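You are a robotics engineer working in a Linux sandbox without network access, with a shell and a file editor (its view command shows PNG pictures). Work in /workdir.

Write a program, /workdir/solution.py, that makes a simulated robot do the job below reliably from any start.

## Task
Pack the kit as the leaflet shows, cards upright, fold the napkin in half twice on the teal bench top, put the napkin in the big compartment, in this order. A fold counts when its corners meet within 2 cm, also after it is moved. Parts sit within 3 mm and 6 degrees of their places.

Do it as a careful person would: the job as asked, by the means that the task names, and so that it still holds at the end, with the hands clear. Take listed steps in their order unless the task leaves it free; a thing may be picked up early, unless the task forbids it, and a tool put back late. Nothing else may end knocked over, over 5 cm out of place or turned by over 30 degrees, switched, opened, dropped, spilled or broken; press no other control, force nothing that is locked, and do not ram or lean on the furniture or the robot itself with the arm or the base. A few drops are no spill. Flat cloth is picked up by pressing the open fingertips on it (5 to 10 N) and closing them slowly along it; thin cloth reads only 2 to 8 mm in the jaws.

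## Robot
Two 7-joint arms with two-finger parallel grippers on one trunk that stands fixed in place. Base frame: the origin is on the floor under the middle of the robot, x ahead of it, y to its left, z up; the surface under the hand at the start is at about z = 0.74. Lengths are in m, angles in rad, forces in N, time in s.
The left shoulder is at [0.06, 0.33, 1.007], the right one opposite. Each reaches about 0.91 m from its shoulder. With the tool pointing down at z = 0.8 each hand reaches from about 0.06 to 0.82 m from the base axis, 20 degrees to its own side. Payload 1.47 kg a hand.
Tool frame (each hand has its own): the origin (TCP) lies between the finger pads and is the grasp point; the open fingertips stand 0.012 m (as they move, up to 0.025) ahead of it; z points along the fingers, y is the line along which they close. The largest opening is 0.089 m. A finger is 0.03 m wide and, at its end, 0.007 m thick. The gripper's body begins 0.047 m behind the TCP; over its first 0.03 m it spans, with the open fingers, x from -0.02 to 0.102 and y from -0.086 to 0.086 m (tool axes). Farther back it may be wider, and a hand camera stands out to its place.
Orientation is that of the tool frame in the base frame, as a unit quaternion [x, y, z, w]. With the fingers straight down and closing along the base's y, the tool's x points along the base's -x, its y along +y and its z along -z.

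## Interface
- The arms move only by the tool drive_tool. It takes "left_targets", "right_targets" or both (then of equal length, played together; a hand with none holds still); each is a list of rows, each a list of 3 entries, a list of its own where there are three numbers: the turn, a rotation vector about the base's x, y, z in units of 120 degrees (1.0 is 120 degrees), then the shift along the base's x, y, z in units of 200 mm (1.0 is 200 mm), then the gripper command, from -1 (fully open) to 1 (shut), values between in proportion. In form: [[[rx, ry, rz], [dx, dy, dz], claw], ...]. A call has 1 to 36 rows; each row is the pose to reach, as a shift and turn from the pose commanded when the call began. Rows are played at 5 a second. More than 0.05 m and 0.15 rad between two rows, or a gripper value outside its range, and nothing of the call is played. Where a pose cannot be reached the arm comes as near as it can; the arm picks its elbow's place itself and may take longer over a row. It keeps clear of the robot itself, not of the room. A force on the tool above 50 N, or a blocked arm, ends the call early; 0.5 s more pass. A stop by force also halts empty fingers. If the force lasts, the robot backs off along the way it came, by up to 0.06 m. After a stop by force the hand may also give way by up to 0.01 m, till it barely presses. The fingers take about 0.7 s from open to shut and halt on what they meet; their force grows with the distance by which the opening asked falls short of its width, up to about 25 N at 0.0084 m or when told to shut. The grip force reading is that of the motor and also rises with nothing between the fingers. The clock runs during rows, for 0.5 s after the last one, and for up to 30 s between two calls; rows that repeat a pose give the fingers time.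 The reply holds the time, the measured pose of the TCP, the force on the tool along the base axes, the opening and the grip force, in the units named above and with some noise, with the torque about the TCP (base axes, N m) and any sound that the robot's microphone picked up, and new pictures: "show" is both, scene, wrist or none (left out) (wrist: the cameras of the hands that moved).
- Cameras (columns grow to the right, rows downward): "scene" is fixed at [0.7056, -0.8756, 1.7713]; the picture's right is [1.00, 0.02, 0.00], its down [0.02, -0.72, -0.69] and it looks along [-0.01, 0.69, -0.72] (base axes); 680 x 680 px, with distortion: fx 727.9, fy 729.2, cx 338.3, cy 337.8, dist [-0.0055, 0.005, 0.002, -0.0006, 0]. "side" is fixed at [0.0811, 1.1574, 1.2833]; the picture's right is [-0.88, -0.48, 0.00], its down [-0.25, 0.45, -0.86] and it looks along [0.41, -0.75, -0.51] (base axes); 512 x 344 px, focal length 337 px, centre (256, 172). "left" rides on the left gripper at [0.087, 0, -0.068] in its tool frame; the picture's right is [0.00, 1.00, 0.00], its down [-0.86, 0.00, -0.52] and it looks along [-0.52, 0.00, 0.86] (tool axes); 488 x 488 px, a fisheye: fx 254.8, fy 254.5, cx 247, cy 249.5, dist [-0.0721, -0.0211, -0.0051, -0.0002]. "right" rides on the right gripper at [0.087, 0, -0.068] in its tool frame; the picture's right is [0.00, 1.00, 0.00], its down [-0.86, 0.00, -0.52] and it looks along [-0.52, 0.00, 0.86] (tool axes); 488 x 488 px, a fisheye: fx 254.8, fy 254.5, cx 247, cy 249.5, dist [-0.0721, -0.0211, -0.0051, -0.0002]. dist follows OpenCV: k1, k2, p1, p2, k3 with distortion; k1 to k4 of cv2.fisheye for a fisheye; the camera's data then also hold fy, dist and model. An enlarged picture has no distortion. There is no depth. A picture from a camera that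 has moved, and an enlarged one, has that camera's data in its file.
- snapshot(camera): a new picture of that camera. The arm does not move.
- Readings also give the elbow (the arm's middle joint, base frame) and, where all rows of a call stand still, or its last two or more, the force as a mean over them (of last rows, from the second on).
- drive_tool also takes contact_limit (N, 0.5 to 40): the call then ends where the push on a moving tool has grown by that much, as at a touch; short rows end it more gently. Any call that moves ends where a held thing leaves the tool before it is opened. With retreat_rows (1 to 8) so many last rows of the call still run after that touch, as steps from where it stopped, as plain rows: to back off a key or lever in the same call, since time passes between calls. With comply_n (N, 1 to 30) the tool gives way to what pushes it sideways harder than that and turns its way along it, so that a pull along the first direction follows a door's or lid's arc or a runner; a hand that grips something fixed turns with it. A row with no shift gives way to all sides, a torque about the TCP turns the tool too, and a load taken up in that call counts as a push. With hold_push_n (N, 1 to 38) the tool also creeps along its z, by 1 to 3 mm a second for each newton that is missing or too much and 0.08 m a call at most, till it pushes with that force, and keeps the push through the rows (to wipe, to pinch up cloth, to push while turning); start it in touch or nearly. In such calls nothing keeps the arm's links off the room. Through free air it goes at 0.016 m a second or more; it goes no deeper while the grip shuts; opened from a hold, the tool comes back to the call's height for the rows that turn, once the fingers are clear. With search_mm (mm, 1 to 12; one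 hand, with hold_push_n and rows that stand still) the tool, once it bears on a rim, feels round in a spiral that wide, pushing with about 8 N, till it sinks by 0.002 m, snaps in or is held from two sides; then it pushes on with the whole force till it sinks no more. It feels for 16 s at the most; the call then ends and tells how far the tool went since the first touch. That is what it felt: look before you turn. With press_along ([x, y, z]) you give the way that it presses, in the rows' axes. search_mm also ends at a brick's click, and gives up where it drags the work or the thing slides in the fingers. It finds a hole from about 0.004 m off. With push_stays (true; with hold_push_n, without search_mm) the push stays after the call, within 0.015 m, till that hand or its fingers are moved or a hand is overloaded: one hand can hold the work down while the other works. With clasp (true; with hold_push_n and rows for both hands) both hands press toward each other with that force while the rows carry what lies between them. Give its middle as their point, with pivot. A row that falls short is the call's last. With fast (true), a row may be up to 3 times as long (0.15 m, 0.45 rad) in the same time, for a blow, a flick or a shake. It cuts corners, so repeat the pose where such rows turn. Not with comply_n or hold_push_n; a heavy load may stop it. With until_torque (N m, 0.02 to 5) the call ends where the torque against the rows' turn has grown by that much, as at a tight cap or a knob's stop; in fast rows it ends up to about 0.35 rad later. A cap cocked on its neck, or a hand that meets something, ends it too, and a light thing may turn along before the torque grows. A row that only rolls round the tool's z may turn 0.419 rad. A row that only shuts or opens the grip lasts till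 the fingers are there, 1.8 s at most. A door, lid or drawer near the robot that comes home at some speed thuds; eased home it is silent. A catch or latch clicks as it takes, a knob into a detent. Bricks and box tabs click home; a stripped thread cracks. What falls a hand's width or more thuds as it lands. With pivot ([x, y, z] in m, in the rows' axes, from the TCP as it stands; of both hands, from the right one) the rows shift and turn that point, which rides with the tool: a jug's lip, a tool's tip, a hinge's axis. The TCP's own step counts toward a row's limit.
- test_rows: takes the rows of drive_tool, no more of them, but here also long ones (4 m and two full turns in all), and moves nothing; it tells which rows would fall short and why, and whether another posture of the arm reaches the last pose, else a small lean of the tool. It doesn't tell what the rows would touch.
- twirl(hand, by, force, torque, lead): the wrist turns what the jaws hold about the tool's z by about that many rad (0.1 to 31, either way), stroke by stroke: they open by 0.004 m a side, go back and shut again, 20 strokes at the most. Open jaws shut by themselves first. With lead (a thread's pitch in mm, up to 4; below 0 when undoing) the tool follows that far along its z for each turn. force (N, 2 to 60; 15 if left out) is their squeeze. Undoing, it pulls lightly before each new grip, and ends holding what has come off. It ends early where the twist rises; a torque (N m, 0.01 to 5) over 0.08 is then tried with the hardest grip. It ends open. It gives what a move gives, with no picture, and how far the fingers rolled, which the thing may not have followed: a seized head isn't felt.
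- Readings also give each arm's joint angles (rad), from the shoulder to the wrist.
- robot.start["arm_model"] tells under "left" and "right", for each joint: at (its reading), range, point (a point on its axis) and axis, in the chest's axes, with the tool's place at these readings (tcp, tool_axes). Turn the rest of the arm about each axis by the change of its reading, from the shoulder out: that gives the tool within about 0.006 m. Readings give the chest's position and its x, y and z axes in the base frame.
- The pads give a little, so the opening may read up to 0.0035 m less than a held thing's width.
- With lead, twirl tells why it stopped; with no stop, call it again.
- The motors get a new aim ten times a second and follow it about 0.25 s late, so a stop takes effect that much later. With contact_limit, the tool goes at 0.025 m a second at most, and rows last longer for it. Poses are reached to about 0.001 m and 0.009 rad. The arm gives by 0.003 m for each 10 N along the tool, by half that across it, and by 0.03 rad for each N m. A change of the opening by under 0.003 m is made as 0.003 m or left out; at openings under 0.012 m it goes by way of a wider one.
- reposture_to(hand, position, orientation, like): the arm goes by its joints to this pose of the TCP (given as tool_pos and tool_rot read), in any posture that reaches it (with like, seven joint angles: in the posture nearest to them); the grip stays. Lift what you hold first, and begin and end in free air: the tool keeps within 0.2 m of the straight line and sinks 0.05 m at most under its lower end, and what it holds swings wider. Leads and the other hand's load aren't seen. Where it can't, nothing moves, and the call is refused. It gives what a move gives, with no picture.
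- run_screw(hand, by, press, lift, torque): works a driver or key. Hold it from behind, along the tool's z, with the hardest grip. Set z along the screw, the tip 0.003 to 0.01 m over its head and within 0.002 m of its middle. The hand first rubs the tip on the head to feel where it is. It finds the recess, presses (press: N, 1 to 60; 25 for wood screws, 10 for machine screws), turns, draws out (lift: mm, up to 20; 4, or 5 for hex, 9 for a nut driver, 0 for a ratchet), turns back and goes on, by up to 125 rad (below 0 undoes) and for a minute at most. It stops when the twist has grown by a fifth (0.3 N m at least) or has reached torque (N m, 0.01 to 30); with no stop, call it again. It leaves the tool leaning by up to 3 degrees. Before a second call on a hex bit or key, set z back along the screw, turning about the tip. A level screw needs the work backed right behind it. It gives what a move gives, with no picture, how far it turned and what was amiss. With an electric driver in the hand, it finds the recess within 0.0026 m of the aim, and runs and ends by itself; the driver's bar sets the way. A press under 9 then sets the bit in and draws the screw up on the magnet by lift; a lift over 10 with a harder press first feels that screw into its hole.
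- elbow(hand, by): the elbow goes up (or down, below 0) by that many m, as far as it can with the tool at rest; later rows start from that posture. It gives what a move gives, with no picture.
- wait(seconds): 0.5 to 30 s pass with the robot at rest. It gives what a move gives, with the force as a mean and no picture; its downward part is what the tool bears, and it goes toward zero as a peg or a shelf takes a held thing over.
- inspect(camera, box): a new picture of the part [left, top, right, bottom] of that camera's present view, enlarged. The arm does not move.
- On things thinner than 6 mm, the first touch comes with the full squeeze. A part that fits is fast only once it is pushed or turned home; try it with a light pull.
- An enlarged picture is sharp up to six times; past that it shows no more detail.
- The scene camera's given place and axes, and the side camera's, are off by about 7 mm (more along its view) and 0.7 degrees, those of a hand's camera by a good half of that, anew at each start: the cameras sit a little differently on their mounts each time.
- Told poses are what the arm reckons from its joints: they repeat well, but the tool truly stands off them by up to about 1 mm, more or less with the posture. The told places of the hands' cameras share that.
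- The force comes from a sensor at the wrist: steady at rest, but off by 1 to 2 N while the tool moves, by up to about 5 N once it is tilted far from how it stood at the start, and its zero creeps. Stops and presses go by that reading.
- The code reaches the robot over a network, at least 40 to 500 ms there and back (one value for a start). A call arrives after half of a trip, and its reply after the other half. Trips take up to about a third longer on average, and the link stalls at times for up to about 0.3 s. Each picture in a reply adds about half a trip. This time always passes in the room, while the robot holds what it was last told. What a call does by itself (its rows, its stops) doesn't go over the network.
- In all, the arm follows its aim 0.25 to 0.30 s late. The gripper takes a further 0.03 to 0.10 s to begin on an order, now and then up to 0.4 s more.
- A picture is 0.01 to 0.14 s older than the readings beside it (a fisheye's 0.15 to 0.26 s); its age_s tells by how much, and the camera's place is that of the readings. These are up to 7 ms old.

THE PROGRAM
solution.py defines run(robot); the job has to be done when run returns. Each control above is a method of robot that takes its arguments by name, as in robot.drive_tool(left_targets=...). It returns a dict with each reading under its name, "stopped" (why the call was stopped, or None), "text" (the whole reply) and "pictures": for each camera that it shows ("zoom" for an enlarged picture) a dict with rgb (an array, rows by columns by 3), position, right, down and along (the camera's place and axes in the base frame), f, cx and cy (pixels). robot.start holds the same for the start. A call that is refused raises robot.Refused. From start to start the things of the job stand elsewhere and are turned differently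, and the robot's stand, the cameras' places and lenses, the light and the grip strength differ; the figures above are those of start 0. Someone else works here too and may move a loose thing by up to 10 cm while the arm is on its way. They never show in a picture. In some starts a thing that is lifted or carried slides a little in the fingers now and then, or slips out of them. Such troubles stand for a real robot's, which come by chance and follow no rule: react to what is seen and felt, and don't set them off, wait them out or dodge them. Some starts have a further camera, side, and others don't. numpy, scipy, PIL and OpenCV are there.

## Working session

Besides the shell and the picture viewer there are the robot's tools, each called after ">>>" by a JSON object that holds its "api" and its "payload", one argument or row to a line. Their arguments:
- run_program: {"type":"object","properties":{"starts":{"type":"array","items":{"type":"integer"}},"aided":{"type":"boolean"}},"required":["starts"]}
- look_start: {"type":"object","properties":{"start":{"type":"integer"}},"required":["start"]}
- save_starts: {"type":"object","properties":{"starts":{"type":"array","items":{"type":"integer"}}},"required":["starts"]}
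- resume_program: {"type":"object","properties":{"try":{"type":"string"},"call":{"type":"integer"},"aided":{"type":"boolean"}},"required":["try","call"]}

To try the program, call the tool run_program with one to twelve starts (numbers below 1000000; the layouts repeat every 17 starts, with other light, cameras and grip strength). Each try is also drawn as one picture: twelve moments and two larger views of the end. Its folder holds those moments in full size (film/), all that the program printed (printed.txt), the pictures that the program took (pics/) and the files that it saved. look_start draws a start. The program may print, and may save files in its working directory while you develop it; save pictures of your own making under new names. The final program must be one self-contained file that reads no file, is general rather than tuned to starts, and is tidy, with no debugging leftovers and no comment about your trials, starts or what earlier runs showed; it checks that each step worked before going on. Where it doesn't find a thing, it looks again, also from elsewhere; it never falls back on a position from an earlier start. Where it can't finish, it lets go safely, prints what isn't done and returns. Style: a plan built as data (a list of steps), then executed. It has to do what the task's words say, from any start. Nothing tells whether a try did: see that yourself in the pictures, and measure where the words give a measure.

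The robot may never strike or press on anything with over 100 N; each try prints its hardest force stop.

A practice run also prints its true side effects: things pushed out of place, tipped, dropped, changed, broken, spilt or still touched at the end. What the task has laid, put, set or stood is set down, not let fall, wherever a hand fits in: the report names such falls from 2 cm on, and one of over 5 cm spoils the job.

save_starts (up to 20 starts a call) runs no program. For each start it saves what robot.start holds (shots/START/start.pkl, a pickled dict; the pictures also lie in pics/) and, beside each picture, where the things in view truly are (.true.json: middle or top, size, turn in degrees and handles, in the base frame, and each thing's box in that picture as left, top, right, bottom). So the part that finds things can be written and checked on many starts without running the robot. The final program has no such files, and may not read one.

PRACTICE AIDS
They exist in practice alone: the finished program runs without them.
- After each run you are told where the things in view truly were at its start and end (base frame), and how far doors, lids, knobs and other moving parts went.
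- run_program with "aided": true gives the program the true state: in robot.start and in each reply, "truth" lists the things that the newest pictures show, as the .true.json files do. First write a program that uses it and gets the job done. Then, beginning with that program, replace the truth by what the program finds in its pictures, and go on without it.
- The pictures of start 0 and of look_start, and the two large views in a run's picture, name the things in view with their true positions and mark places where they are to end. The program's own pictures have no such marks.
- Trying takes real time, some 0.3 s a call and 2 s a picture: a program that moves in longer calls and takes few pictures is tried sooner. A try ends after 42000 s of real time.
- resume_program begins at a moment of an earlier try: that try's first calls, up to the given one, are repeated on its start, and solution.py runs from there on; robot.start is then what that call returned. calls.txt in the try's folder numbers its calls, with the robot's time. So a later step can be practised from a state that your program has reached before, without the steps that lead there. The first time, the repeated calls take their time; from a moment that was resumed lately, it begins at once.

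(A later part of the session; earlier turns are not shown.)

```bash
cd /workdir; cat dev/p4_parts.py dev/p5_plan.py
```

```text
# ---------------------------------------------------------------- the parts

class Part:
    """A part of the kit. Its frame starts under its foot, and seat is that frame's place in the box.

    The patches (height, colour, size) tell how it looks from above. The fingers reach down to one of
    the heights in depths when they hold it, and it sinks by socket into its seat.
    """

    def __init__(self, name, seat, socket, depths, patches):
        self.name, self.seat, self.socket, self.patches = name, seat, socket, patches
        self.depths = np.array(depths) * MM
        self.pose, self.packed = None, False

    def grips(self):
        """The ways to hold it: (the tool's pose in its frame, the width held, how awkward that is)."""
        for rank, depth in enumerate(self.depths):
            for yaw, width, awkward in self.holds(depth):
                for tilt in rad(np.arange(0, 56, 5)):
                    corner = np.array([0.023 * np.sin(tilt) - 0.015 * np.cos(tilt), 0, -0.023 * np.cos(tilt) - 0.015 * np.sin(tilt)])
                    pose = upright(depth * UP, yaw) @ tool([-max(corner[0], 0), 0, -corner[2]], 0, tilt)
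                    yield pose, width, awkward + rank + ((tilt - rad(22)) / rad(20)) ** 2


class Round(Part):
    """A container, given by its profile (r, z in mm) and the heights at which its colour changes."""

    rest, turns, play, sole = 0.0, rad(np.arange(0, 360, 10)), np.array([0.001, 0.001]), np.zeros((1, 3))

    def __init__(self, name, hole, profile, bands, depths, patches):
        super().__init__(name, Pose([*HOLES[hole][:2], FLOOR]), TRAY - FLOOR, depths, patches)
        self.r, self.z = np.array(profile, float).T * MM
        self.bands, self.height = np.array(bands) * MM, self.z[-1]
        levels = np.union1d(self.z, np.arange(0.01, self.height, 0.01))
        self.cloud = np.vstack([ring(z * UP, self.radius(z), count=16)[:, :3] for z in levels])

    def radius(self, z):
        return np.interp(z, self.z, self.r, -1, -1)

    def holds(self, depth):
        return [(0.0, 2 * self.radius(np.linspace(depth, self.height, 40)).max(), 0)]

    def outline(self, eye, sunk=0.0):
        """The rings and flank lines that stand out from this place."""
        levels = np.concatenate([self.z, self.bands])
        slopes = np.diff(self.r) / np.diff(self.z)
        below, above = (np.array([1e3, *slopes, -1e3])[np.searchsorted(self.z, levels + step)] for step in (-1e-6, 1e-6))
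        rows = []
        for k, z in enumerate(levels):
            circle = ring(z * UP, self.radius(z), count=40)
            sight = eye.p - circle[:, :3]
            low, high = ((sight * circle[:, 6:9]).sum(1) > slope * sight[:, 2] for slope in (below[k], above[k]))
            rows.append(circle[low | high if k >= len(self.z) else (low != high) & (below[k] > above[k])])
        for k, slope in enumerate(slopes):
            share = (self.r[k] + slope * (eye.p[2] - self.z[k])) / (norm(eye.p[:2]) + 1e-9)
            for side in (-1, 1) if abs(share) < 0.9 else ():
                out = heading(bearing(eye.p) + side * np.arccos(share))
                rows.append(edge(*[self.r[j] * out + self.z[j] * UP for j in (k, k + 1)], out, step=0.0025))
        rows = np.vstack(rows)
        rays = rows[:, None, :3] + unit(eye.p - rows[:, None, :3]) * np.arange(0.002, 0.11, 0.003)[:, None]
        return rows[(norm(rays[..., :2], axis=-1) > self.radius(rays[..., 2]) - 0.0003).all(1) & (rows[:, 2] >= sunk)]


class Flat(Part):
    """A card or board that stands in a rack, with its x along its length."""

    rest, play = 0.004, np.array([0.0009, 0.0006])

    def __init__(self, name, place, size, mouth, depths, patches, one_sided=False):
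        super().__init__(name, upright(place, np.pi / 2), mouth - place[2], depths, patches)
        self.turns = [0.0] if one_sided else [0.0, np.pi]
        self.length, self.thickness, self.height = np.array(size) * MM
        self.sole = np.array([[-0.5, 0, 0], [0.5, 0, 0]]) * self.length
        self.cloud = np.array([[x, y * self.thickness / 2, z] for y in (-1, 1)
                               for x in np.linspace(-0.5, 0.5, size[0] // 6) * self.length
                               for z in np.linspace(0, self.height, 5)])

    def holds(self, depth):
        by_faces = [(yaw, self.thickness, 0) for yaw in (0, np.pi)]
        return by_faces + [(yaw, self.length, 1) for yaw in (-np.pi / 2, np.pi / 2) if self.length < 0.07]

    def outline(self, eye, sunk=0.0):
        """The edges between the faces that are seen from this place and those that are not."""
        half = np.array([self.length, self.thickness, self.height - sunk]) / 2
        middle, rows = (sunk + half[2]) * UP, []
        for axes in (np.roll(np.eye(3), k, 0) for k in range(3)):
            for one, other in (axes[1:] * [[a], [b]] for a in (-1, 1) for b in (-1, 1)):
                centre = middle + half * (one + other)
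                if ((eye.p - centre) @ one > 0) != ((eye.p - centre) @ other > 0):
                    reach = half * axes[0] - 0.0005 * axes[0]
                    rows.append(edge(centre - reach, centre + reach, unit(one + other), step=np.clip(norm(reach) / 15, 0.0003, 0.004)))
        return np.vstack(rows)


def kit():
    """The parts in the leaflet's order."""
    def jar(name, hole, colour):
        return Round(name, hole, [(15, 0), (15, 48), (13, 53), (14.4, 54.5), (14.4, 65), (13.6, 66)], [29, 39.6],
                     [33, 42], [(0.065, colour, [0.029])])

    return [
        Flat('divider', (GUIDE_LINE, 0, FLOOR), (218, 6, 46), RIM, [20],
             [(height, FOREST, [0.218, 0.008]) for height in (0.03, 0.046)]),
        Round('garlic bulb', 0, [(15, 0), (18, 5.5), (19.3, 9), (19.5, 19.5), (17, 27.5), (10, 36), (4, 42), (3, 52)], [],
              [10, 19], [(0.022, IVORY, [0.037])]),
        Round('salt pot', 1, [(20, 0), (20, 56.5), (19, 58)], [25, 41.8, 50], [26, 34], [(0.057, WHITE, [0.04])]),
        Round('vinegar bottle', 2, [(18, 0), (18, 66), (14, 77), (8.2, 85), (7.7, 96), (9, 97), (9, 107)], [29, 55],
              [88], [(0.105, GOLD, [0.018]), (0.072, AMBER, [0.034])]),
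        Round('tamper', 3, [(16.5, 0), (16.5, 31.5), (9, 42), (8.4, 69), (11, 83), (6, 90)], [],
              [62], [(0.084, WOOD, [0.021]), (0.025, WOOD, [0.033])]),
        jar('dill jar', 4, GREEN), jar('mustard jar', 5, YELLOW), jar('chilli jar', 6, RED), jar('peppercorn jar', 7, BLACK),
        Flat('gift card', (SLOT_LINE, SLOTS[0][0], 0.004), (90, 3, 58), LEDGE, [35],
             [(height, PAPER, [0.09, 0.006]) for height in (0.03, 0.055)]),
        Flat('price ticket', (SLOT_LINE, SLOTS[1][0], 0.004), (48, 4, 50), LEDGE, [34.5],
             [(0.015, WALNUT, [0.06, 0.032]), (0.048, BLACK, [0.048, 0.006])], one_sided=True)]


def locate(part, views, pose, reaches, others=()):
    """Lays the outline of a standing part onto the pictures; gives its pose and the share that was met."""
    def moved(x):
        return pose.nudged([*x[:3], 0, 0, x[3]])

    sunk = RACK - part.rest if part.rest else 0.0
    terms = []
    for view in views:
        nearer = [other.pose(other.cloud) for other in others if norm(other.pose.p - view.eye.p) < norm(pose.p - view.eye.p)]
        terms.append((view, cover(view, nearer, gripper_mask(view)), lambda eye: part.outline(eye, sunk),
                      lambda x, view=view: moved(x).inv() @ view.eye))
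    x, met, count = fit(terms, [0.01, 0.01, 0.00003, 0.1 if part.rest else 1e-6], reaches)
    return moved(x), met * (count > 12)


def spot_parts(parts, views, box):
    """Finds the parts on the bench: by their colours first, then by their outlines. Gives those not found."""
    chart = Chart(views, (0.2, box.p[1] - 0.56), (1.02, box.p[1] + 0.12))
    x, y, _ = np.moveaxis(box.inv()(chart.grid), -1, 0)
    beside = (abs(x) > 0.19) | (abs(y) > 0.13)
    guesses = []
    for part in parts:
        for pose, colour in chart.guesses(part.patches, 3, beside):
            if colour > 0.1:
                pose, met = locate(part, views, pose + part.rest * UP, (0.005, 0.003, 0.002))
                guesses.append((colour + met, met, part, pose))
    missing, taken = list(parts), []
    for score, met, part, pose in sorted(guesses, key=lambda guess: -guess[0]):
        if part in missing and met > 0.35 and all(norm(pose.p - other) > 0.025 for other in taken):
            part.pose = upright(pose.p, np.pi / 2 + wrap(pose.yaw - np.pi / 2, np.pi))
            missing.remove(part)
            taken.append(pose.p)
    spot_parts.guesses = guesses
    return missing


# ---------------------------------------------------------------- choosing a grasp

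def box_cloud():
    """Points on the box's walls and guide posts."""
    lines = []
    for x0, x1, y, z in ((-0.166, 0.18, 0.118, RIM), (-0.1578, 0.1722, 0.11, RIM), (-0.1578, 0.1722, 0.11, 0.028)):
        loop = np.array([[x0, -y, z], [x1, -y, z], [x1, y, z], [x0, y, z]])
        lines += [edge(a, b, UP)[:, :3] for a, b in zip(loop, np.roll(loop, 1, 0))]
    return np.vstack(lines + [corners([0.047, -0.1045, RIM], [0.064, 0.1045, RIM])])


BOX_CLOUD = box_cloud()


def clearance(pose, width, opening, points):
    """The gap between the points and a hand whose fingers move between the width and the opening."""
    inner, outer, tip = width / 2, opening / 2, max(fingertip(width), fingertip(opening))
    low, high = np.array([[[-0.015, inner, tip - 0.04], [0.015, outer + 0.007, tip]],
                          [[-0.009, inner, tip - 0.05], [0.009, outer + 0.015, tip - 0.01]],
                          [[-0.018, inner, -0.06], [0.018, outer + 0.04, tip - 0.037]],
                          [[-0.02, 0, -0.077], [0.102, 0.05, -0.047]],
                          [[-0.045, 0, -0.3], [0.11, 0.075, -0.077]]]).transpose(1, 0, 2)
    local = pose.inv()(points)[:, None]
    local[..., 1] = abs(local[..., 1])
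    return norm(np.maximum(0, np.maximum(low - local, local - high)), axis=-1).min(initial=1.0)


class Stance:
    """One way for a hand to stand at a part, with its cost."""

    def __init__(self, hand, pose, grip, width, play, points):
        self.hand, self.pose, self.tool, self.width = hand, pose, pose @ grip, width
        self.opening = max(width + 2 * play, 0.013)
        self.cost = np.inf
        swing, spare = hand.arm.swing(self.tool), hand.arm.spare(self.tool + 0.06 * UP)
        if abs(swing) < rad(115) and spare > 0.008:
            self.gap = clearance(self.tool, width, self.opening, points)
            if self.gap > 0.4 * play:
                self.cost = (swing / rad(50)) ** 2 + 8 * max(0, 1 - self.gap / (2 * play)) ** 2 + 4 * max(0, 1 - spare / 0.03) ** 2

    @cached_property
    def strain(self):
        """The further cost of a posture with the wrist nearly straight or close to the trunk."""
        joints = self.hand.arm.posture(self.tool)
        if joints is None or self.tool([0, 0, -0.25])[0] < 0.2:
            return np.inf
        return 30 * max(0, 0.3 - joints[5])


def choose(hands, part, goal, points, in_seat=True):
    """The best pair of stances, with one grip, to take the part where it stands and to set it at the goal."""
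    def stances(hand, pose, grip, width, play):
        near = points[norm(points - pose.p, axis=1) < 0.22]
        every = [Stance(hand, pose @ upright(0 * UP, yaw), grip, width, play, near) for yaw in part.turns]
        return sorted((stance for stance in every if stance.cost < np.inf), key=lambda stance: stance.cost)[:8]

    options = []
    for hand in hands:
        for grip, width, awkward in part.grips():
            lowest = goal(grip([[-0.015, 0, 0.023]]))[0, 2]
            takes = stances(hand, part.pose, grip, width, 0.004) if lowest > BENCH + TRAY + 0.002 or not in_seat else []
            sets = stances(hand, goal, grip, width, 0.0018) if takes else []
            options += [(awkward + take.cost + put.cost + (hand.side > 0), take, put) for take in takes for put in sets]
    best, least = None, np.inf
    for cost, take, put in sorted(options, key=lambda option: option[0]):
        if cost < least and cost + take.strain < least and cost + take.strain + put.strain < least:
            best, least = (take, put), cost + take.strain + put.strain
    choose.cost = least
    return best
```

```bash
cd /workdir; cat dev/p6_pack.py dev/dbg.py dev/pk.py dev/k1.py b.sh
```

```text
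# ---------------------------------------------------------------- packing

class Hold:
    """A part in the fingers, with its pose in the tool frame.

    Later changes are measured against how it looked when it was gripped, so that errors of its model drop out.
    """

    def __init__(self, hand, part, standing, view=None):
        self.hand, self.part, self.pose = hand, part, hand.pose.inv() @ standing
        view = view or self.look()
        standing, self.met = locate(part, [view], standing, (0.002, 0.001, 0.0007))
        self.pose = view.tcp.inv() @ standing
        self.seen, self.clear = self.match(view, self.pose, (0.001, 0.0005, 0.003), (0.001, 0.0007))

    def look(self):
        points = self.pose(self.part.cloud)
        return self.hand.look(self.hand.pose(points[points[:, 0] > -0.06]), pad=10)

    def match(self, view, start, freedom, reaches):
        """Fits the outline, free by so much to sink, to shift level and to turn between the pads."""
        def moved(x):
            return Pose(x[0] * down + x[1] * np.cross([0, 1, 0], down) + [0, x[2], 0], turn([x[3], x[4], x[5]])) @ start

        def outline(eye):
            rows = self.part.outline(eye)
            return rows[rows[:, 2] > RACK] if self.part.rest else rows

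        down, eye = -view.tcp.R[2], view.tcp.inv() @ view.eye
        spread = [*freedom[:2], 0.0005, 0.001, freedom[2], 0.001]
        x, met, count = fit([(view, gripper_mask(view), outline, lambda x: moved(x).inv() @ eye)], spread, reaches)
        return moved(x), met * (count > 12)

    def check(self, view=None):
        """Looks whether the part has slid or turned in the fingers; tells if it was made out."""
        view = view or self.look()
        down = -view.tcp.R[2]
        tries = [self.match(view, self.seen + drop * down, (0.01, 0.0001, 0.001), (0.002, 0.001, 0.0007))
                 for drop in (0, 0.004, 0.008, 0.013)]
        seen, met = max(tries, key=lambda found: found[1])
        self.how = 'sunk', met
        if met < self.clear - 0.12:
            tries = [self.match(view, Pose(drop * down, turn([0, pitch, 0])) @ self.seen, (0.01, 0.01, 0.2), (0.004, 0.002, 0.001, 0.0007))
                     for drop in (0, 0.006, 0.012) for pitch in (0, -0.08, 0.08, -0.16, 0.16)]
            seen, met = max([(seen, met + 0.1)] + tries, key=lambda found: found[1])
            self.how += ('free', max(t[1] for t in tries))
        if met > 0.4:
            self.pose, self.seen = seen @ self.seen.inv() @ self.pose, seen
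        return met > 0.4


class Packer:
    """Keeps track of the box and the parts, and sets the parts into their seats."""

    def __init__(self, rig):
        self.rig, self.box = rig, None
        self.parts = {part.name: part for part in kit()}

    def others(self, part=None):
        return [other for other in self.parts.values() if other is not part and other.pose]

    def obstacles(self, part):
        return np.vstack([self.box(BOX_CLOUD)] + [other.pose(other.cloud) for other in self.others(part)])

    def place_box(self, box):
        self.box = box
        for part in self.parts.values():
            if part.packed:
                part.pose = box @ part.seat

    def seek_box(self, hand):
        for x, y in ((0.58, 0.1 * hand.side), (0.6, -0.1 * hand.side), (0.45, 0), (0.7, 0.2 * hand.side)):
            hand.go(viewpoint([x, y, BENCH], -0.3 * hand.side, rad(20), 0.45), hold=2)
            box = find_box(hand.look())
            if box:
                return self.place_box(box)
        raise Trouble('the box is not to be seen')

    def calibrate(self, name):
        """Works out how the hand's camera really sits, from views of the box and of the fingers."""
        hand = getattr(self.rig, name)
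        self.rig.other(hand).park()
        for _ in range(3):
            self.seek_box(hand)
            views, azimuth = [], hand.arm.azimuth(self.box.p)
            for yaw, tilt, distance, x in ((0, 31, 0.36, -0.04), (-45, 15, 0.3, -0.05), (45, 15, 0.3, -0.05),
                                           (0, 45, 0.3, 0.08), (0, 20, 0.22, -0.02)):
                hand.move(viewpoint(self.box([x, 0, 0.02]), azimuth + rad(yaw), rad(tilt), distance), hold=2)
                views.append(hand.look(self.box(BOX_CLOUD)))
            hand.grip(0.06)
            fingers = hand.look(hand.pose(corners([-0.015, -0.04, -0.01], [0.015, 0.04, 0.025])))
            hand.grip(OPEN)
            fix, box, met = solve_mount(views, fingers, self.box)
            say(name, 'cal', fix * 1000, met)
            if met > 0.5:
                hand.fix = fix
                return self.place_box(box)
        raise Trouble(f'the {name} camera cannot be calibrated')

    def survey(self):
        """Looks over the bench beside the box till every part still to be packed is found."""
        hand, views = self.rig.right, []
        self.rig.left.park()
        hand.grip(OPEN)
        for spots in SURVEYS:
            for x, y, yaw, tilt in spots:
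                hand.go(hand.arm.eased(overhead([x, self.box.p[1] + y, BENCH], rad(yaw), 0.33, rad(tilt))), hold=3)
                views.append(hand.look())
            missing = spot_parts([part for part in self.parts.values() if not part.packed], views, self.box)
            say('survey', [part.name for part in missing])
            if not missing:
                return
        raise Trouble('not found: ' + ', '.join(part.name for part in missing))

    def approach(self, part, take):
        """Takes the hand over the part and looks at it closely; tells if it stands as expected."""
        hand, expected = take.hand, part.pose
        self.rig.other(hand).park()
        hand.grip(take.opening + 0.03)
        stopped = hand.go(take.tool + 0.06 * UP, hold=3)
        view = hand.look(part.pose(part.cloud), pad=14)
        pose, met = locate(part, [view], part.pose, (0.004, 0.003, 0.002, 0.001, 0.0007), self.others(part))
        say(' pre', stopped, (expected.inv() @ pose).p * 1000, np.degrees(wrap(pose.yaw - expected.yaw)), met)
        if met < 0.5:
            self.survey()
            return False
        part.pose = pose
        return expected.gap(pose)[0] < 0.005

    def take(self, part, take, grip):
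        """Grips the part; gives its pose in the tool frame, or None."""
        hand = take.hand
        hand.grip(take.opening)
        stopped = hand.move(grip + 0.03 * UP, grip, pace=0.02, contact_limit=4)
        if not stopped:
            hand.grip(0)
            if abs(hand.width - take.width) < 0.003:
                expected = hand.pose.inv() @ part.pose
                held, met = in_hand(hand, part, expected, firm=True)
                say(' grip', hand.width - take.width, (held.p - expected.p) * 1000, met)
                if met > 0.4:
                    return held
        say(' NO GRIP', stopped, hand.width)
        hand.grip(take.opening)
        hand.move(hand.pose + 0.06 * UP, pace=0.02)
        return None

    def carry(self, hand, part, held, goal):
        """Takes the part over its goal, just high enough to pass over what stands in between."""
        start, points = hand.pose @ held, self.obstacles(part)
        way = (goal.p - start.p)[:2]
        shares = np.clip((points[:, :2] - start.p[:2]) @ way / (way @ way + 1e-9), 0, 1)
        aside = norm(points[:, :2] - start.p[:2] - shares[:, None] * way, axis=1) - norm(part.cloud[:, :2], axis=1).max()
        foot = max(BENCH + 0.06, points[aside < 0.03, 2].max(initial=0) + 0.02, points[aside < 0.15, 2].max(initial=0) - 0.025)
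        stations = hand.route(goal @ held.inv(), foot + hand.pose.p[2] - start.p[2])
        return hand.move(hand.pose + 0.02 * UP, pace=0.012) or hand.move(*stations, pace=0.035, hold=2)

    def sight_box(self, hand, part, held):
        """The box's pose as this hand sees it from where it is, or None if it is not where it was."""
        view = hand.look(self.box(part.seat(corners([-0.1, -0.1, 0.016], [0.1, 0.1, 0.016]))))
        lumps = [other.pose(other.cloud) for other in self.others(part)] + [(view.tcp @ held)(part.cloud)]
        hidden = cv2.dilate(cover(view, lumps, gripper_mask(view)), np.ones((5, 5)))
        x, met, count = fit([(view, hidden, box_outline, lambda x: self.box.nudged(x).inv() @ view.eye)],
                            [0.003, 0.003, 0.001, 0.0005, 0.0005, 0.02], (0.005, 0.003, 0.002, 0.001, 0.0007))
        say(' box', x * 1000, met, count)
        return self.box.nudged([*x[:3], 0, 0, x[5]]) if met > 0.5 and count > 25 else None

    def lower(self, hand, part, held, goal):
        """Lowers the part gently into its seat, feeling round for it if need be; tells if it went all the way."""
        def miss(aim):
            return aim.inv() @ hand.pose @ held

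        def down(limit):
            hand.move(hand.pose + -(miss(goal).p[2] + 0.002) * UP, pace=0.01, contact_limit=limit)
            say('  down', limit, miss(goal).p * 1000, hand.read('contact_force'))
            return miss(goal).p[2]

        if hand.move(goal @ held.inv() + (part.socket + 0.012) * UP, pace=0.02, contact_limit=4):
            return False
        for k, offset in enumerate(FEELERS):
            aim = goal.nudged([*(np.array(offset) * part.play), part.socket + 0.003, 0, 0, 0])
            for j in range(4):
                hand.move(aim @ held.inv() + 0.0015 * (1 - j) * UP, pace=0.01, hold=1)
                if (abs(miss(aim)(part.sole) - part.sole)[:, :2] < 0.6 * part.play).all():
                    break
            say(' aim', offset, j, miss(aim).p * 1000, turn_of(miss(aim).R) * 1000)
            height = down(3)
            if 0.002 < height < part.socket - 0.0012:
                height = down(7)
            if height <= 0.002:
                return True
            hand.move(hand.pose + (part.socket + 0.005 - height) * UP, pace=0.01)
        return False

    def pack(self, name):
        part = self.parts[name]
        for _ in range(5):
            points, seated = self.obstacles(part), True
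            pair = choose(self.rig.hands, part, self.box @ part.seat, points)
            if not pair and not part.rest:
                pair, seated = choose(self.rig.hands, part, self.box @ Pose(BAY), points, False), False
            if not pair:
                raise Trouble(f'no hand can take the {name} to its seat')
            take, put = pair
            hand, grip, goal = take.hand, take.pose.inv() @ take.tool, self.box.inv() @ put.pose
            say(name, hand.name, np.degrees(np.arccos(-take.tool.R[2, 2])), choose.cost, seated)
            spin = part.pose.inv() @ take.pose
            if not self.approach(part, take):
                continue
            part.pose = part.pose @ spin
            held = self.take(part, take, part.pose @ grip)
            if not held:
                continue
            stopped = self.carry(hand, part, held, self.box @ goal)
            if stopped:
                say(' CARRY', stopped); probe(self, part, hand, held); raise Trouble('slip')
            for _ in range(3):
                box = self.sight_box(hand, part, held)
                if not box:
                    raise Trouble('box moved')
                before = held
                held, met = in_hand(hand, part, held)
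                say(' held', (held.p - before.p) * 1000, turn_of(held.R @ before.R.T) * 1000, met)
                probe(self, part, hand, held)
                self.place_box(box.at_height(BENCH))
                if self.lower(hand, part, held, box @ goal):
                    break
            else:
                raise Trouble('not in')
            hand.grip(put.opening)
            hand.move(hand.pose + 0.06 * UP, pace=0.02)
            part.pose, part.packed = self.box @ goal, seated
            if seated:
                return
        raise Trouble(f'the {name} cannot be packed')


# Where to try a part that meets the edge of its seat, in multiples of its play: along it and across it.
FEELERS = ((0, 0), (0, 1.4), (0, -1.4), (1.4, 0), (-1.4, 0))
# Where the camera stands to look over the parts: x, y from the box, yaw and tilt in degrees.
SURVEYS = (((0.36, -0.27, 0, 10), (0.52, -0.36, 0, 17), (0.64, -0.2, 0, 23), (0.79, -0.3, 0, 31)),
           ((0.72, -0.42, -20, 25), (0.8, -0.14, 20, 33), (0.45, -0.15, 40, 12), (0.33, -0.42, -30, 8)))


# ---- dev only
import pickle
LOG = []
TAG = ['']
_look = Hand.look
def look(self, *a, **k):
    v = _look(self, *a, **k)
    import sys
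    LOG.append(dict(rgb=v.rgb, tag=TAG[0] or sys._getframe(1).f_code.co_name, hand=self.name, told=(v.told.p, v.told.R), tcp=(v.tcp.p, v.tcp.R), f=v.f, c=v.c, model=v.model, k=v.k,
                    width=v.width, fix=self.fix.copy(), truth=self.rig.reading.get('truth'), joints=self.read('joint angles'), meas=(self.pose.p, self.pose.R), clock=self.rig.reading.get('clock')))
    return v
Hand.look = look
def dump(): pickle.dump(LOG, open('log.pkl', 'wb'))
def things(r): return {t['name']: t for t in (r['truth']['things'] if isinstance(r['truth'], dict) else r['truth'])}
np.set_printoptions(precision=4, suppress=True, linewidth=160)
TN={'divider':'box divider','garlic bulb':'garlic bulb','salt pot':'salt pot','vinegar bottle':'vinegar bottle','tamper':'wooden tamper','dill jar':'dill seed jar','mustard jar':'mustard seed jar','chilli jar':'chilli flake jar','peppercorn jar':'peppercorn jar','gift card':'gift card','price ticket':'kit price ticket'}
SAID = []
def say(*a):
    f = lambda v: f'{v:.4f}' if isinstance(v, float) and 0 < abs(v) < 0.01 else f'{v:.2f}' if isinstance(v, float) else np.array2string(v, precision=1, floatmode='fixed', separator=',').replace(' ', '') if isinstance(v, np.ndarray) else str(v)
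    SAID.append(f'{len(LOG):3d} ' + ' '.join(map(f, a))); open('said.txt', 'w').write('\n'.join(SAID) + '\n')
def probe(pk, part, hand, held):
    LOG[-1]['held'] = (held.p, held.R); LOG[-1]['part'] = part.name
    r = pk.rig.reading
    if 'truth' in r and TN[part.name] in things(r):
        t = things(r)[TN[part.name]]; c = (hand.pose @ held)([0, 0, part.height / 2])
        say('  true-believed', (np.array(t['centre']) - c) * 1000, 'tilt', t['tilt'])

def aftermath(pk):
    rig = pk.rig; rig.note(rig.robot.wait(seconds=2))
    for h in rig.hands: h.look()
    r = rig.note(rig.robot.snapshot(camera='scene')); LOG.append(dict(rgb=r['pictures']['scene']['rgb'], tag='scene'))
def run(robot):
    rig = Rig(robot); pk = Packer(rig)
    try:
        for h in rig.hands: h.reposture(h.rest)
        pk.calibrate('left'); pk.calibrate('right'); pk.survey()
        for n in pk.parts: pk.pack(n)
        for h in rig.hands: h.park()
    except Trouble as e: print('TROUBLE', e); aftermath(pk)
    finally: dump()
#!/bin/bash
# dev build: parts + debug hooks + experiment files
cd /workdir; cat dev/p[0-9]_*.py dev/dbg.py "$@" > solution.py; python3 -m py_compile solution.py
```

```bash
cd /workdir; cat dev/p7_napkin.py dev/p8_fold.py dev/cal.py dev/e6.py dev/e8.py dev/res.py; cat dev/lib.py dev/show.py
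```

```text
# ---------------------------------------------------------------- the napkin

class Cloth:
    """The napkin's outline on the bench."""

    def __init__(self, outline):
        self.outline = outline
        middle, _, angle = cv2.minAreaRect((outline[:, :2] / MM).astype(np.float32))
        self.frame = upright([middle[0] * MM, middle[1] * MM, BENCH], rad(angle))

    def facing(self, angle):
        """Its frame, with x along the side nearest to this heading."""
        return upright(self.frame.p, angle + wrap(self.frame.yaw - angle, np.pi / 2))

    def corners(self, angle):
        """Its corners in that frame's order: back right, front right, front left, back left."""
        local = self.facing(angle).inv()(self.outline)
        return np.array([self.outline[np.argsort(local @ [x, y, 0])[-2:]].mean(0)
                         for x, y in ((-1, -1), (1, -1), (1, 1), (-1, 1))])

    def sides(self, angle):
        """The lengths of its two sides along the heading, and of the two across it."""
        points = self.corners(angle)
        return norm(points - np.roll(points, -1, 0), axis=1)[[0, 2, 1, 3]].reshape(2, 2)

    def line(self, angle, share, inset):
        """Two points inset from its edges on a line along the heading, at this share of its width from the right."""
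        points = self.corners(angle)
        back, front = points[:2] + share * (points[:1:-1] - points[:2])
        frame = upright((back + front) / 2, bearing(front - back))
        x, y, _ = frame.inv()(self.outline).T
        near = (abs(y) < 0.015) & (abs(x) > 0.35 * norm(front - back))
        ends = [np.median(x[near & (x * side > 0)]) if (near & (x * side > 0)).any()
                else side * norm(front - back) / 2 for side in (-1, 1)]
        return frame([[ends[0] + inset, 0, 0], [ends[1] - inset, 0, 0]])


def find_cloth(view, height=0.002):
    """The outline of the red and white check in one picture, or None."""
    def disc(cells):
        return cv2.getStructuringElement(cv2.MORPH_ELLIPSE, (cells, cells))

    chart = Chart([view], view.eye.p - 0.5, view.eye.p + 0.5, 0.0015)
    (tone, seen), = chart.seen(height)
    plain = seen & (tone[..., 1] > -0.13)
    red = cv2.morphologyEx((plain & (tone[..., 0] > 0.6)).astype(np.uint8), cv2.MORPH_OPEN, disc(3))
    check = cv2.morphologyEx(cv2.morphologyEx(red, cv2.MORPH_CLOSE, disc(25)), cv2.MORPH_OPEN, disc(25))
    if not check.any():
        return None
    white = np.percentile(tone[..., 0][check > 0], 10)
    cloth = (plain & (tone[..., 0] > 0.6 * white)).astype(np.uint8) & cv2.dilate(check, disc(45)) & cv2.dilate(red, disc(33))
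    cloth = cv2.morphologyEx(cv2.morphologyEx(cloth, cv2.MORPH_CLOSE, disc(3)), cv2.MORPH_OPEN, np.ones((3, 3)))
    cells = max(cv2.findContours(cloth, cv2.RETR_EXTERNAL, cv2.CHAIN_APPROX_NONE)[0], key=cv2.contourArea)
    return Cloth(chart.grid[cells[:, 0, 1], cells[:, 0, 0]]) if cv2.contourArea(cells) * chart.cell ** 2 > 0.008 else None


INSET = 0.02        # from a cloth's edge to the middle of the fingertips
LEAN = rad(4)       # hands that work back to back lean this much toward each other


def tips_at(point, yaw, tilt, width):
    """The tool pose that has the fingertips just on this point."""
    pose = tool(point, yaw, tilt)
    return pose + (0.015 * abs(np.sin(tilt)) * UP - fingertip(width) * pose.R[:, 2])


def see_napkin(rig, near, height=0.4):
    """Looks down on the napkin, first over the given point and then round it."""
    hand = rig.left
    rig.right.go(rig.right.rest)
    hand.grip(OPEN)
    spots = [near + np.array(shift) for shift in ([0, 0, 0], [0, 0.15, 0], [-0.15, -0.15, 0], [0.1, 0, 0])]
    for _ in range(7):
        spot = np.clip(spots.pop(0), [0.36, -0.3, BENCH], [0.68, 0.65, BENCH])
        hand.go(overhead(spot, 0, height), hold=3)
        view = hand.look()
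        cloth = find_cloth(view)
        if cloth:
            pixels = view.project(cloth.outline)
            if view.inside(pixels, 12).all() and not sample(cv2.dilate(gripper_mask(view), np.ones((9, 9))), pixels).any():
                return cloth
            spots.insert(0, cloth.frame.p)
            height = min(0.48, height + 0.03)
        if not spots:
            break
    raise Trouble('the napkin is not to be seen whole')


def press_and_slide(rig, hands, start, end, force, shift=np.zeros(3)):
    """Presses the fingertips on the cloth and slowly changes the opening, while the hands move by the shift."""
    shares = np.concatenate([np.zeros(7), np.linspace(0, 1, 2 + int(abs(end - start) / 0.006))[1:], np.ones(4 * (end == 0))])
    claws = [claw_for(start + share * (end - start)) for share in shares]
    stopped = rig.play({hand: [hand.pose + share * shift for share in shares] for hand in hands}, {hand: claws for hand in hands},
                       hold_push_n=force, press_along=[0, 0, -1])
    print('slide', stopped, [(h.name, h.width, float(h.read('contact_force')[2]), float(h.read('finger_force'))) for h in hands])
    probe(rig, 'slid')
    for h in hands: h.look(h.pose(corners([-.02, -.025, .0], [.03, .025, .04])))


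def pinch(rig, grips, opening, layers, aside=None, shift=np.zeros(3)):
    """Presses each hand's open fingertips on the cloth and closes them; tells if they caught it.

    A pleat that stands stiffly between the pads lets its inner layers slip, so it is gathered anew a little aside.
    """
    hands, force = list(grips), 7.5 if layers == 1 else 10
    poses = {hand: tips_at(point + (0.003 + 0.0015 * layers) * UP, yaw, tilt, opening) for hand, (point, yaw, tilt) in grips.items()}
    middle = np.mean([pose.p for pose in poses.values()], 0)
    apart = {hand: (pose.p - middle) * max(0, 0.1 / (norm(pose.p - middle) + 1e-9) - 1) for hand, pose in poses.items()}
    rig.grip(hands, opening)
    rig.go({hand: pose + (0.07 * UP + apart[hand]) for hand, pose in poses.items()})
    rig.move({hand: [pose + 0.02 * UP, pose] for hand, pose in poses.items()}, pace=0.025)
    press_and_slide(rig, hands, opening, 0, force, shift)
    for _ in range(0):
        for hand in hands:
            if hand.width > 0.0035 + 0.001 * layers and hand.read('finger_force') > 12:
                pose = hand.pose
                hand.play([pose + 0.002 * UP] * 2 + [pose + 0.008 * UP] * 2 + [pose + (0.008 * UP + 0.006 * aside)] * 2
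                          + [pose + (0.004 * UP + 0.006 * aside)], [claw_for(width) for width in [0.015] * 4 + [0.027] * 3])
                press_and_slide(rig, [hand], 0.027, 0, force)
    return all(hand.width > 0.001 for hand in hands)


def let_go(rig, hands, way, wipe=0.025, opening=0.04):
    """Opens the fingers ahead, wipes the pleat over with the finger behind it, and lifts the hands."""
    steps = [(share * opening, 0.0) for share in (0.3, 0.6, 1, 1)] + [(opening, share) for share in (0.3, 0.6, 1)]
    paths = {hand: [hand.pose + (width / 2 * (way + abs(hand.pose.R[2, 1]) * UP) + share * (wipe * way + 0.008 * UP))
                    for width, share in steps] for hand in hands}
    rig.play(paths, {hand: [claw_for(width) for width, _ in steps] for hand in hands})
    rig.move({hand: [hand.arm.eased(hand.pose + 0.1 * UP)] for hand in hands})


def pair_frame(rig):
    """A frame between the fingertips of both hands, with x from the right to the left one."""
    right, left = (hand.pose([0, 0, fingertip(0)]) for hand in (rig.right, rig.left))
    return upright((right + left) / 2, bearing(left - right))


def pull_taut(rig):
    """Draws the hands apart till the cloth between them pulls."""
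    way = pair_frame(rig).R[:, 0]
    for step in [0.012] + [0.002] * 7:
        rig.move({hand: [hand.arm.eased(hand.pose + step * hand.side * way)] for hand in rig.hands}, hold=2)
        pull = -(rig.left.read('contact_force') - rig.right.read('contact_force')) @ way / 2
        print('taut', round(norm(rig.left.pose.p - rig.right.pose.p), 4), round(pull, 2), rig.left.width, rig.right.width)
        if pull > 1.5:
            break


def hang_and_lay(rig, length, end, way, lift=0.02, run=0.04, taut=False, rolls=(0.0, 0.0)):
    """Lifts the pinched cloth till it hangs, and draws it out flat along the way till the hands are at the end.

    The hands lean along the way by the rolls: by the first while the cloth hangs, by the second at the end.
    """
    def rolled(frame, angle):
        return Pose(frame.p, turn(angle * np.cross(UP, way)) @ frame.R)

    rig.move({hand: [hand.arm.eased(hand.pose + 0.03 * UP)] for hand in rig.hands}, pace=0.02)
    if taut:
        pull_taut(rig)
    frame = pair_frame(rig)
    grips = {hand: frame.inv() @ hand.pose for hand in rig.hands}
    top = end.p[2] + length + lift
    touch = rolled(end, rolls[0]) + ((length - 0.016) * (UP - way) - run * way)
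    begin = touch + (0.02 * UP - 0.02 * way)
    end = rolled(end, rolls[1]) + 0.007 * np.sin(rolls[1]) * UP
    print('hang', rig.carry(grips, between(frame, [frame.at_height(top), begin.at_height(top)], 0.03) + [begin.at_height(top)] * 2))
    probe(rig, 'hang'); rig.left.look(rig.left.pose(corners([-.02, -.03, .0], [.03, .03, .1]))); print([(h.width, float(h.read('finger_force'))) for h in rig.hands])
    stopped = rig.carry(grips, between(begin.at_height(top), [begin, touch, end + (0.016 * UP - 0.02 * way), end], 0.02))
    assert not stopped, stopped
    probe(rig, 'laid')


def wall_line(box):
    """The y of the box's left side at its widest."""
    return box([[-0.18, 0.118, 0], [0.18, 0.118, 0]])[:, 1].max()


def first_grips(rig, cloth):
    right, left = cloth.line(np.pi / 2, 0.5, INSET)
    yaw = bearing(left - right)
    return {rig.right: (right, yaw, LEAN), rig.left: (left, yaw, 0.0)}


def draw_napkin_near(rig, box, cloth):
    """Slides the napkin toward the robot till the right hand reaches the middle of its edge."""
    if rig.right.arm.spare(tips_at(*first_grips(rig, cloth)[rig.right], 0)) > 0.012:
        return cloth
    point, far = cloth.line(0, 0.5, INSET)
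    hand = rig.left
    if pinch(rig, {hand: (point, bearing(far - point), 0.0)}, 0.036, 1):
        end = tips_at([0.32, wall_line(box) + 0.17, BENCH + 0.006], 0.0, 0.0, 0)
        hand.move(hand.pose + 0.005 * UP, end, pace=0.02)
    let_go(rig, [hand], np.zeros(3))
    return see_napkin(rig, hand.pose.p + [0.14, 0, 0])


def fold_first(rig, box, cloth):
    grips = first_grips(rig, cloth)
    across, along = cloth.sides(np.pi / 2)[::-1]
    assert pinch(rig, grips, 0.036, 1)
    strip = upright([0.43, wall_line(box) + 0.14, BENCH + 0.005], rad(30))
    way = -strip.R[:, 1]
    hang_and_lay(rig, across.mean() / 2, strip + across.mean() / 4 * way, way, taut=True, rolls=(rad(22), rad(10)))
    let_go(rig, rig.hands, way)
    return see_napkin(rig, strip.p)


def back_to_back(rig, right, left):
    yaw = bearing(left - right)
    return {rig.right: (right, yaw + np.pi, -LEAN), rig.left: (left, yaw, -LEAN)}


def fold_second(rig, box, cloth):
    length = cloth.sides(rad(115))[1].mean() / 2
    assert pinch(rig, back_to_back(rig, *cloth.line(rad(115), 0.5 - SHIFT / 2 / length, INSET)), 0.054, 2, cloth.facing(rad(25)).R[:, 0])
    square = upright([0.42, wall_line(box) + 0.135, BENCH + 0.006], rad(105))
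    way = square.R[:, 1]
    hang_and_lay(rig, length, square + length / 2 * way, way, rolls=(rad(10), rad(30)))
    let_go(rig, rig.hands, way)
    return see_napkin(rig, square.p, 0.32)


def stow_napkin(rig, box, cloth):
    length, tab, opening = cloth.sides(rad(115))[1].mean(), TAB, OPENING
    pinch(rig, back_to_back(rig, *cloth.line(rad(115), 1 - tab / length, INSET)), opening, 4, cloth.facing(rad(25)).R[:, 0])
    hanging, way = length - tab - opening / 2, -box.R[:, 0]
    end = upright(box(BAY + [length / 2 - hanging + HIGH, 0, 0.008 + HIGH]), box.yaw + np.pi / 2 + rad(3))
    hang_and_lay(rig, hanging + 0.005 - HIGH, end, way, lift=0.08, run=0.01)
    let_go(rig, rig.hands, way, 0.01, 0.06)
SHIFT, TAB, OPENING, HIGH = 0.0, 0.038, 0.056, 0.015
def calib(h):
    h.go(viewpoint([0.58, 0.15 * h.side, BENCH], -0.3 * h.side, rad(20), 0.45), hold=2); box = find_box(h.look())
    az = h.arm.azimuth(box.p); V = []
    for yaw, tilt, dist, du in ((0, 31, .36, -.04), (-45, 15, .3, -0.05), (45, 15, .3, -0.05), (0, 45, .3, 0.08), (0, 20, .22, -0.02)):
        h.move(viewpoint(box([du, 0, 0.02]), az + rad(yaw), rad(tilt), dist), hold=2); V.append(h.look(box(corners([-.18, -.12, .02], [.18, .12, .03]))))
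    h.grip(0.06); v = h.look(h.pose(corners([-.015, -.04, -.01], [.015, .04, .025])))
    h.fix, box, met = solve_mount(V, v, box); print(h.name, h.fix * 1000, met)
    h.go(h.rest); del LOG[-7:]; return box
def shot(rig, cam='scene', tag=None):
    try: r = rig.note(rig.robot.snapshot(camera=cam)); LOG.append(dict(rgb=r['pictures'][cam]['rgb'], tag=tag or cam))
    except rig.robot.Refused: pass
def own(rig, tag):
    if 'truth' in rig.reading and 'napkin' in things(rig.reading):
        t = things(rig.reading)['napkin']; print(tag, (np.array(t['own_corners']) * 1000).round().astype(int).tolist(), t['lies_open'])
def probe(rig, tag):
    if tag == 'hang': shot(rig, 'side', tag)
    own(rig, tag)
def run(robot):
    rig = Rig(robot); L, R = rig.left, rig.right
    for k in rig.hands: k.reposture(k.rest)
    box = calib(L)
    try:
        cloth = see_napkin(rig, box([0, 0.36, 0]))
        for step in (draw_napkin_near, fold_first, fold_second, stow_napkin):
            cloth = step(rig, box, cloth); own(rig, step.__name__)
            if cloth: print((cloth.sides(0) * 1000).round().ravel(), rig.reading['clock'])
        R.go(R.rest); L.go(overhead(box(BAY), -0.4, 0.3), hold=3); L.look(); own(rig, 'end')
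    finally: dump()
def run(robot):
    rig = resumed(robot); L, R = rig.left, rig.right; L.fix = np.array([-0.0582, 0.8308, -4.7095, 3.5468, -2.5983, 0.7815]) / 1000
    box = upright([0.646, 0.064, BENCH], rad(1))
    try:
        cloth = find_cloth(L.look())
        for step in (fold_second, stow_napkin):
            cloth = step(rig, box, cloth); own(rig, step.__name__)
            if cloth: print((cloth.sides(0) * 1000).round().ravel(), rig.reading['clock'])
        R.go(R.rest); L.go(overhead(box(BAY), -0.4, 0.3), hold=3); L.look(); own(rig, 'end')
    finally: dump()

START0 = {'stopped': None, 'clock': 0.0, 'left_tool_pos': [0.483, 0.2813, 1.0037], 'left_tool_rot': [-0.001, 1.0, 0.0, 0.0], 'left_contact_force': [0.0, 0.0, 0.0], 'left_wrist_torque': [0.0, 0.0, 0.0], 'left_gripper_width': 0.0887, 'left_finger_force': 0.0, 'left_joint angles': [1.356, -0.407, -1.084, 2.1, -0.377, 1.262, -2.712], 'left_elbow': [0.085, 0.4309, 1.2859], 'right_tool_pos': [0.4727, -0.6407, 1.0144], 'right_tool_rot': [-0.001, 1.0, -0.001, -0.001], 'right_contact_force': [0.0, 0.0, 0.0], 'right_wrist_torque': [0.0, 0.0, 0.0], 'right_gripper_width': 0.0887, 'right_finger_force': 0.0, 'right_joint angles': [-0.599, 0.131, -0.051, 1.745, 0.005, 1.265, 2.491], 'right_elbow': [0.133, -0.3829, 1.291], 'chest position': [-0.0, 0.0, 1.0071], 'chest axes': [[1.0, 0.0004, 0.0], [-0.0004, 1.0, 0.0], [0.0, 0.0, 1.0]], 'pictures': {'left': {'position': [0.3976, 0.2801, 1.0717], 'right': [-0.0011, 1.0, 0.0005], 'down': [0.8564, 0.0006, 0.5162], 'along': [0.5162, 0.0009, -0.8564], 'f': 254.8, 'cx': 247.0, 'cy': 249.5, 'fy': 254.5, 'dist': [-0.0721, -0.0211, -0.0051, -0.0002], 'model': 'fisheye', 'age_s': 0.23, 'rgb': None}, 'right': {'position': [0.3866, -0.6411, 1.0828], 'right': [-0.0019, 1.0, -0.0015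], 'down': [0.857, 0.0024, 0.5152], 'along': [0.5152, -0.0002, -0.857], 'f': 254.8, 'cx': 247.0, 'cy': 249.5, 'fy': 254.5, 'dist': [-0.0721, -0.0211, -0.0051, -0.0002], 'model': 'fisheye', 'age_s': 0.183, 'rgb': None}}, 'arm_model': {'left': {'at': [1.35664, -0.40719, -1.08367, 2.09981, -0.37664, 1.2624, -2.71242], 'range': [[-3.05433, 3.05433], [-2.02458, 2.05949], [-3.05433, 3.05433], [-0.05236, 3.15905], [-3.05433, 3.05433], [-1.65806, 3.10669], [-3.05433, 3.05433]], 'point': [[0.06, 0.33, 0.0], [0.06, 0.33, 0.0], [0.0353, 0.4434, 0.269], [0.0855, 0.4312, 0.2788], [0.414, 0.3124, 0.2435], [0.414, 0.3124, 0.2435], [0.4832, 0.2809, 0.1466]], 'axis': [[0.0, 0.0, -1.0], [0.9772, 0.2125, 0.0], [0.0842, -0.3871, -0.9182], [0.285, 0.8923, -0.35], [-0.8668, 0.3959, 0.3034], [0.4156, 0.9096, 0.0005], [-0.0003, -0.0004, 1.0]], 'slides': [False, False, False, False, False, False, False], 'tcp': [0.4832, 0.281, -0.0032], 'tool_axes': [[-1.0, -0.0006, -0.0003], [-0.0006, 1.0, 0.0004], [0.0003, 0.0004, -1.0]]}, 'right': {'at': [-0.59812, 0.1316, -0.05009, 1.74585, 0.00454, 1.26449, 2.49058], 'range': [[-3.05433, 3.05433], [-2.02458, 2.05949], [-3.05433, 3.05433], [-0.05236, 3.15905], [-3.05433, 3.05433], [-1.65806, 3.10669], [-3.05433, 3.05433]], 'point': [[0.06, -0.33, 0.0], [0.06, -0.33, 0.0], [0.0918, -0.3516, 0.2905], [0.1332, -0.3831, 0.2836], [0.4121, -0.5944, 0.2542], [0.4121, -0.5944, 0.2542], [0.4725, -0.6405, 0.1572]], 'axis': [[0.0, 0.0, 1.0], [0.5632, 0.8264, 0.0], [0.1084, -0.0739, 0.9914], [0.6035, 0.7973, -0.0066], [0.759, -0.577, -0.3016], [0.6046, 0.7965, -0.0022], [-0.0014, -0.0017, -1.0]], 'slides': [False, False, False, False, False, False, False], 'tcp': [0.4723, -0.6408, 0.0074], 'tool_axes': [[-1.0, -0.0017, 0.0014], [-0.0017, 1.0, -0.0017], [-0.0014, -0.0017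, -1.0]]}}}
def resumed(robot):
    now = dict(robot.start); robot.start = START0; rig = Rig(robot); rig.note(now)
    for h in rig.hands:
        h.lens.rgb = np.zeros((488, 488, 3), np.uint8); h.claw = claw_for(h.width) if h.width > 0.012 else 1.0
    return rig
import sys, glob, pickle, time, json
sys.path.insert(0, '/workdir/dev')
from show import *
for _f in sorted(glob.glob('/workdir/dev/p[0-9]_*.py')): exec(compile(open(_f).read(), _f, 'exec'))
np.set_printoptions(precision=2, suppress=True, linewidth=170)
def mkview(l, fix=None):
    R = l['told'][1]
    v = View(dict(rgb=l['rgb'], position=l['told'][0], right=R[:, 0], down=R[:, 1], along=R[:, 2], f=l['f'][0], fy=l['f'][1], cx=l['c'][0] + .5, cy=l['c'][1] + .5, model=l['model'], dist=l['k']), None, Pose(*l['tcp']), l['width'])
    v.eye = v.told.nudged(l['fix'] if fix is None else fix); v.l = l
    return v
def truth(start, cam='scene'):
    T = {}
    for f in glob.glob(f'/workdir/shots/{start % 17}/pics/*.true.json'):
        T.update({t['name']: t for t in json.load(open(f))['things']})
    return T
def tbox(T): return upright([*T['gift box']['centre'][:2], BENCH], rad(T['gift box']['yaw'] + 90))
def draw(view, rows, eye, mask=None, reach=0.001, k=2):
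    im = cv2.resize(view.rgb, None, fx=k, fy=k, interpolation=cv2.INTER_CUBIC)
    mask = np.zeros(view.rgb.shape[:2], np.uint8) if mask is None else mask
    m = cv2.resize(mask, None, fx=k, fy=k); im[(m > 0) & (cv2.erode(m, np.ones((3, 3))) == 0)] = (0, 255, 255)
    P, px, n, w, sc = trace(view, rows, eye, mask, reach)
    for p in view.project(P, eye): cv2.circle(im, tuple(np.round((p + .5) * k - .5).astype(int)), 2, (0, 255, 0), -1)
    for p in px[w > 0.2]: cv2.circle(im, tuple(np.round((p + .5) * k - .5).astype(int)), 1, (255, 0, 0), -1)
    return im
TN={'divider':'box divider','garlic bulb':'garlic bulb','salt pot':'salt pot','vinegar bottle':'vinegar bottle','tamper':'wooden tamper','dill jar':'dill seed jar','mustard jar':'mustard seed jar','chilli jar':'chilli flake jar','peppercorn jar':'peppercorn jar','gift card':'gift card','price ticket':'kit price ticket'}
import sys, pickle, glob, cv2, numpy as np
def last_run(k=-1): return sorted(glob.glob('/workdir/runs/*'))[k]
def load(run=None):
    run = run or last_run()
    if not str(run).startswith('/'): run = glob.glob('/workdir/runs/%03d_*' % int(run))[0]
    return pickle.load(open(glob.glob(run + '/**/log.pkl', recursive=True)[0], 'rb'))
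def mont(ims, cols, out='/tmp/m1.png', size=488, labels=None):
    rows = (len(ims) + cols - 1) // cols
    M = np.zeros((rows * size, cols * size, 3), np.uint8)
    for k, i in enumerate(ims):
        if i.ndim == 2: i = np.dstack([i] * 3)
        s = size / max(i.shape[:2]); i = cv2.resize(np.ascontiguousarray(i.astype(np.uint8)), None, fx=s, fy=s, interpolation=cv2.INTER_AREA if s < 1 else cv2.INTER_CUBIC)[:size, :size].copy()
        if labels: cv2.putText(i, str(labels[k]), (4, 16), 0, 0.55, (255, 0, 255), 2)
        M[k // cols * size:k // cols * size + i.shape[0], k % cols * size:k % cols * size + i.shape[1]] = i
    cv2.imwrite(out, M[..., ::-1])
if __name__ == '__main__':
    L = load(sys.argv[1] if len(sys.argv) > 1 and sys.argv[1] != '-' else None)
    idx = eval(sys.argv[2]) if len(sys.argv) > 2 else range(len(L))
    idx = [i for i in idx if i < len(L)]
    cols = int(sys.argv[3]) if len(sys.argv) > 3 else 4
    size = int(sys.argv[4]) if len(sys.argv) > 4 else 488
    mont([L[i]['rgb'] for i in idx], cols, size=size, labels=[f"{i} {L[i]['tag']}" for i in idx])
```

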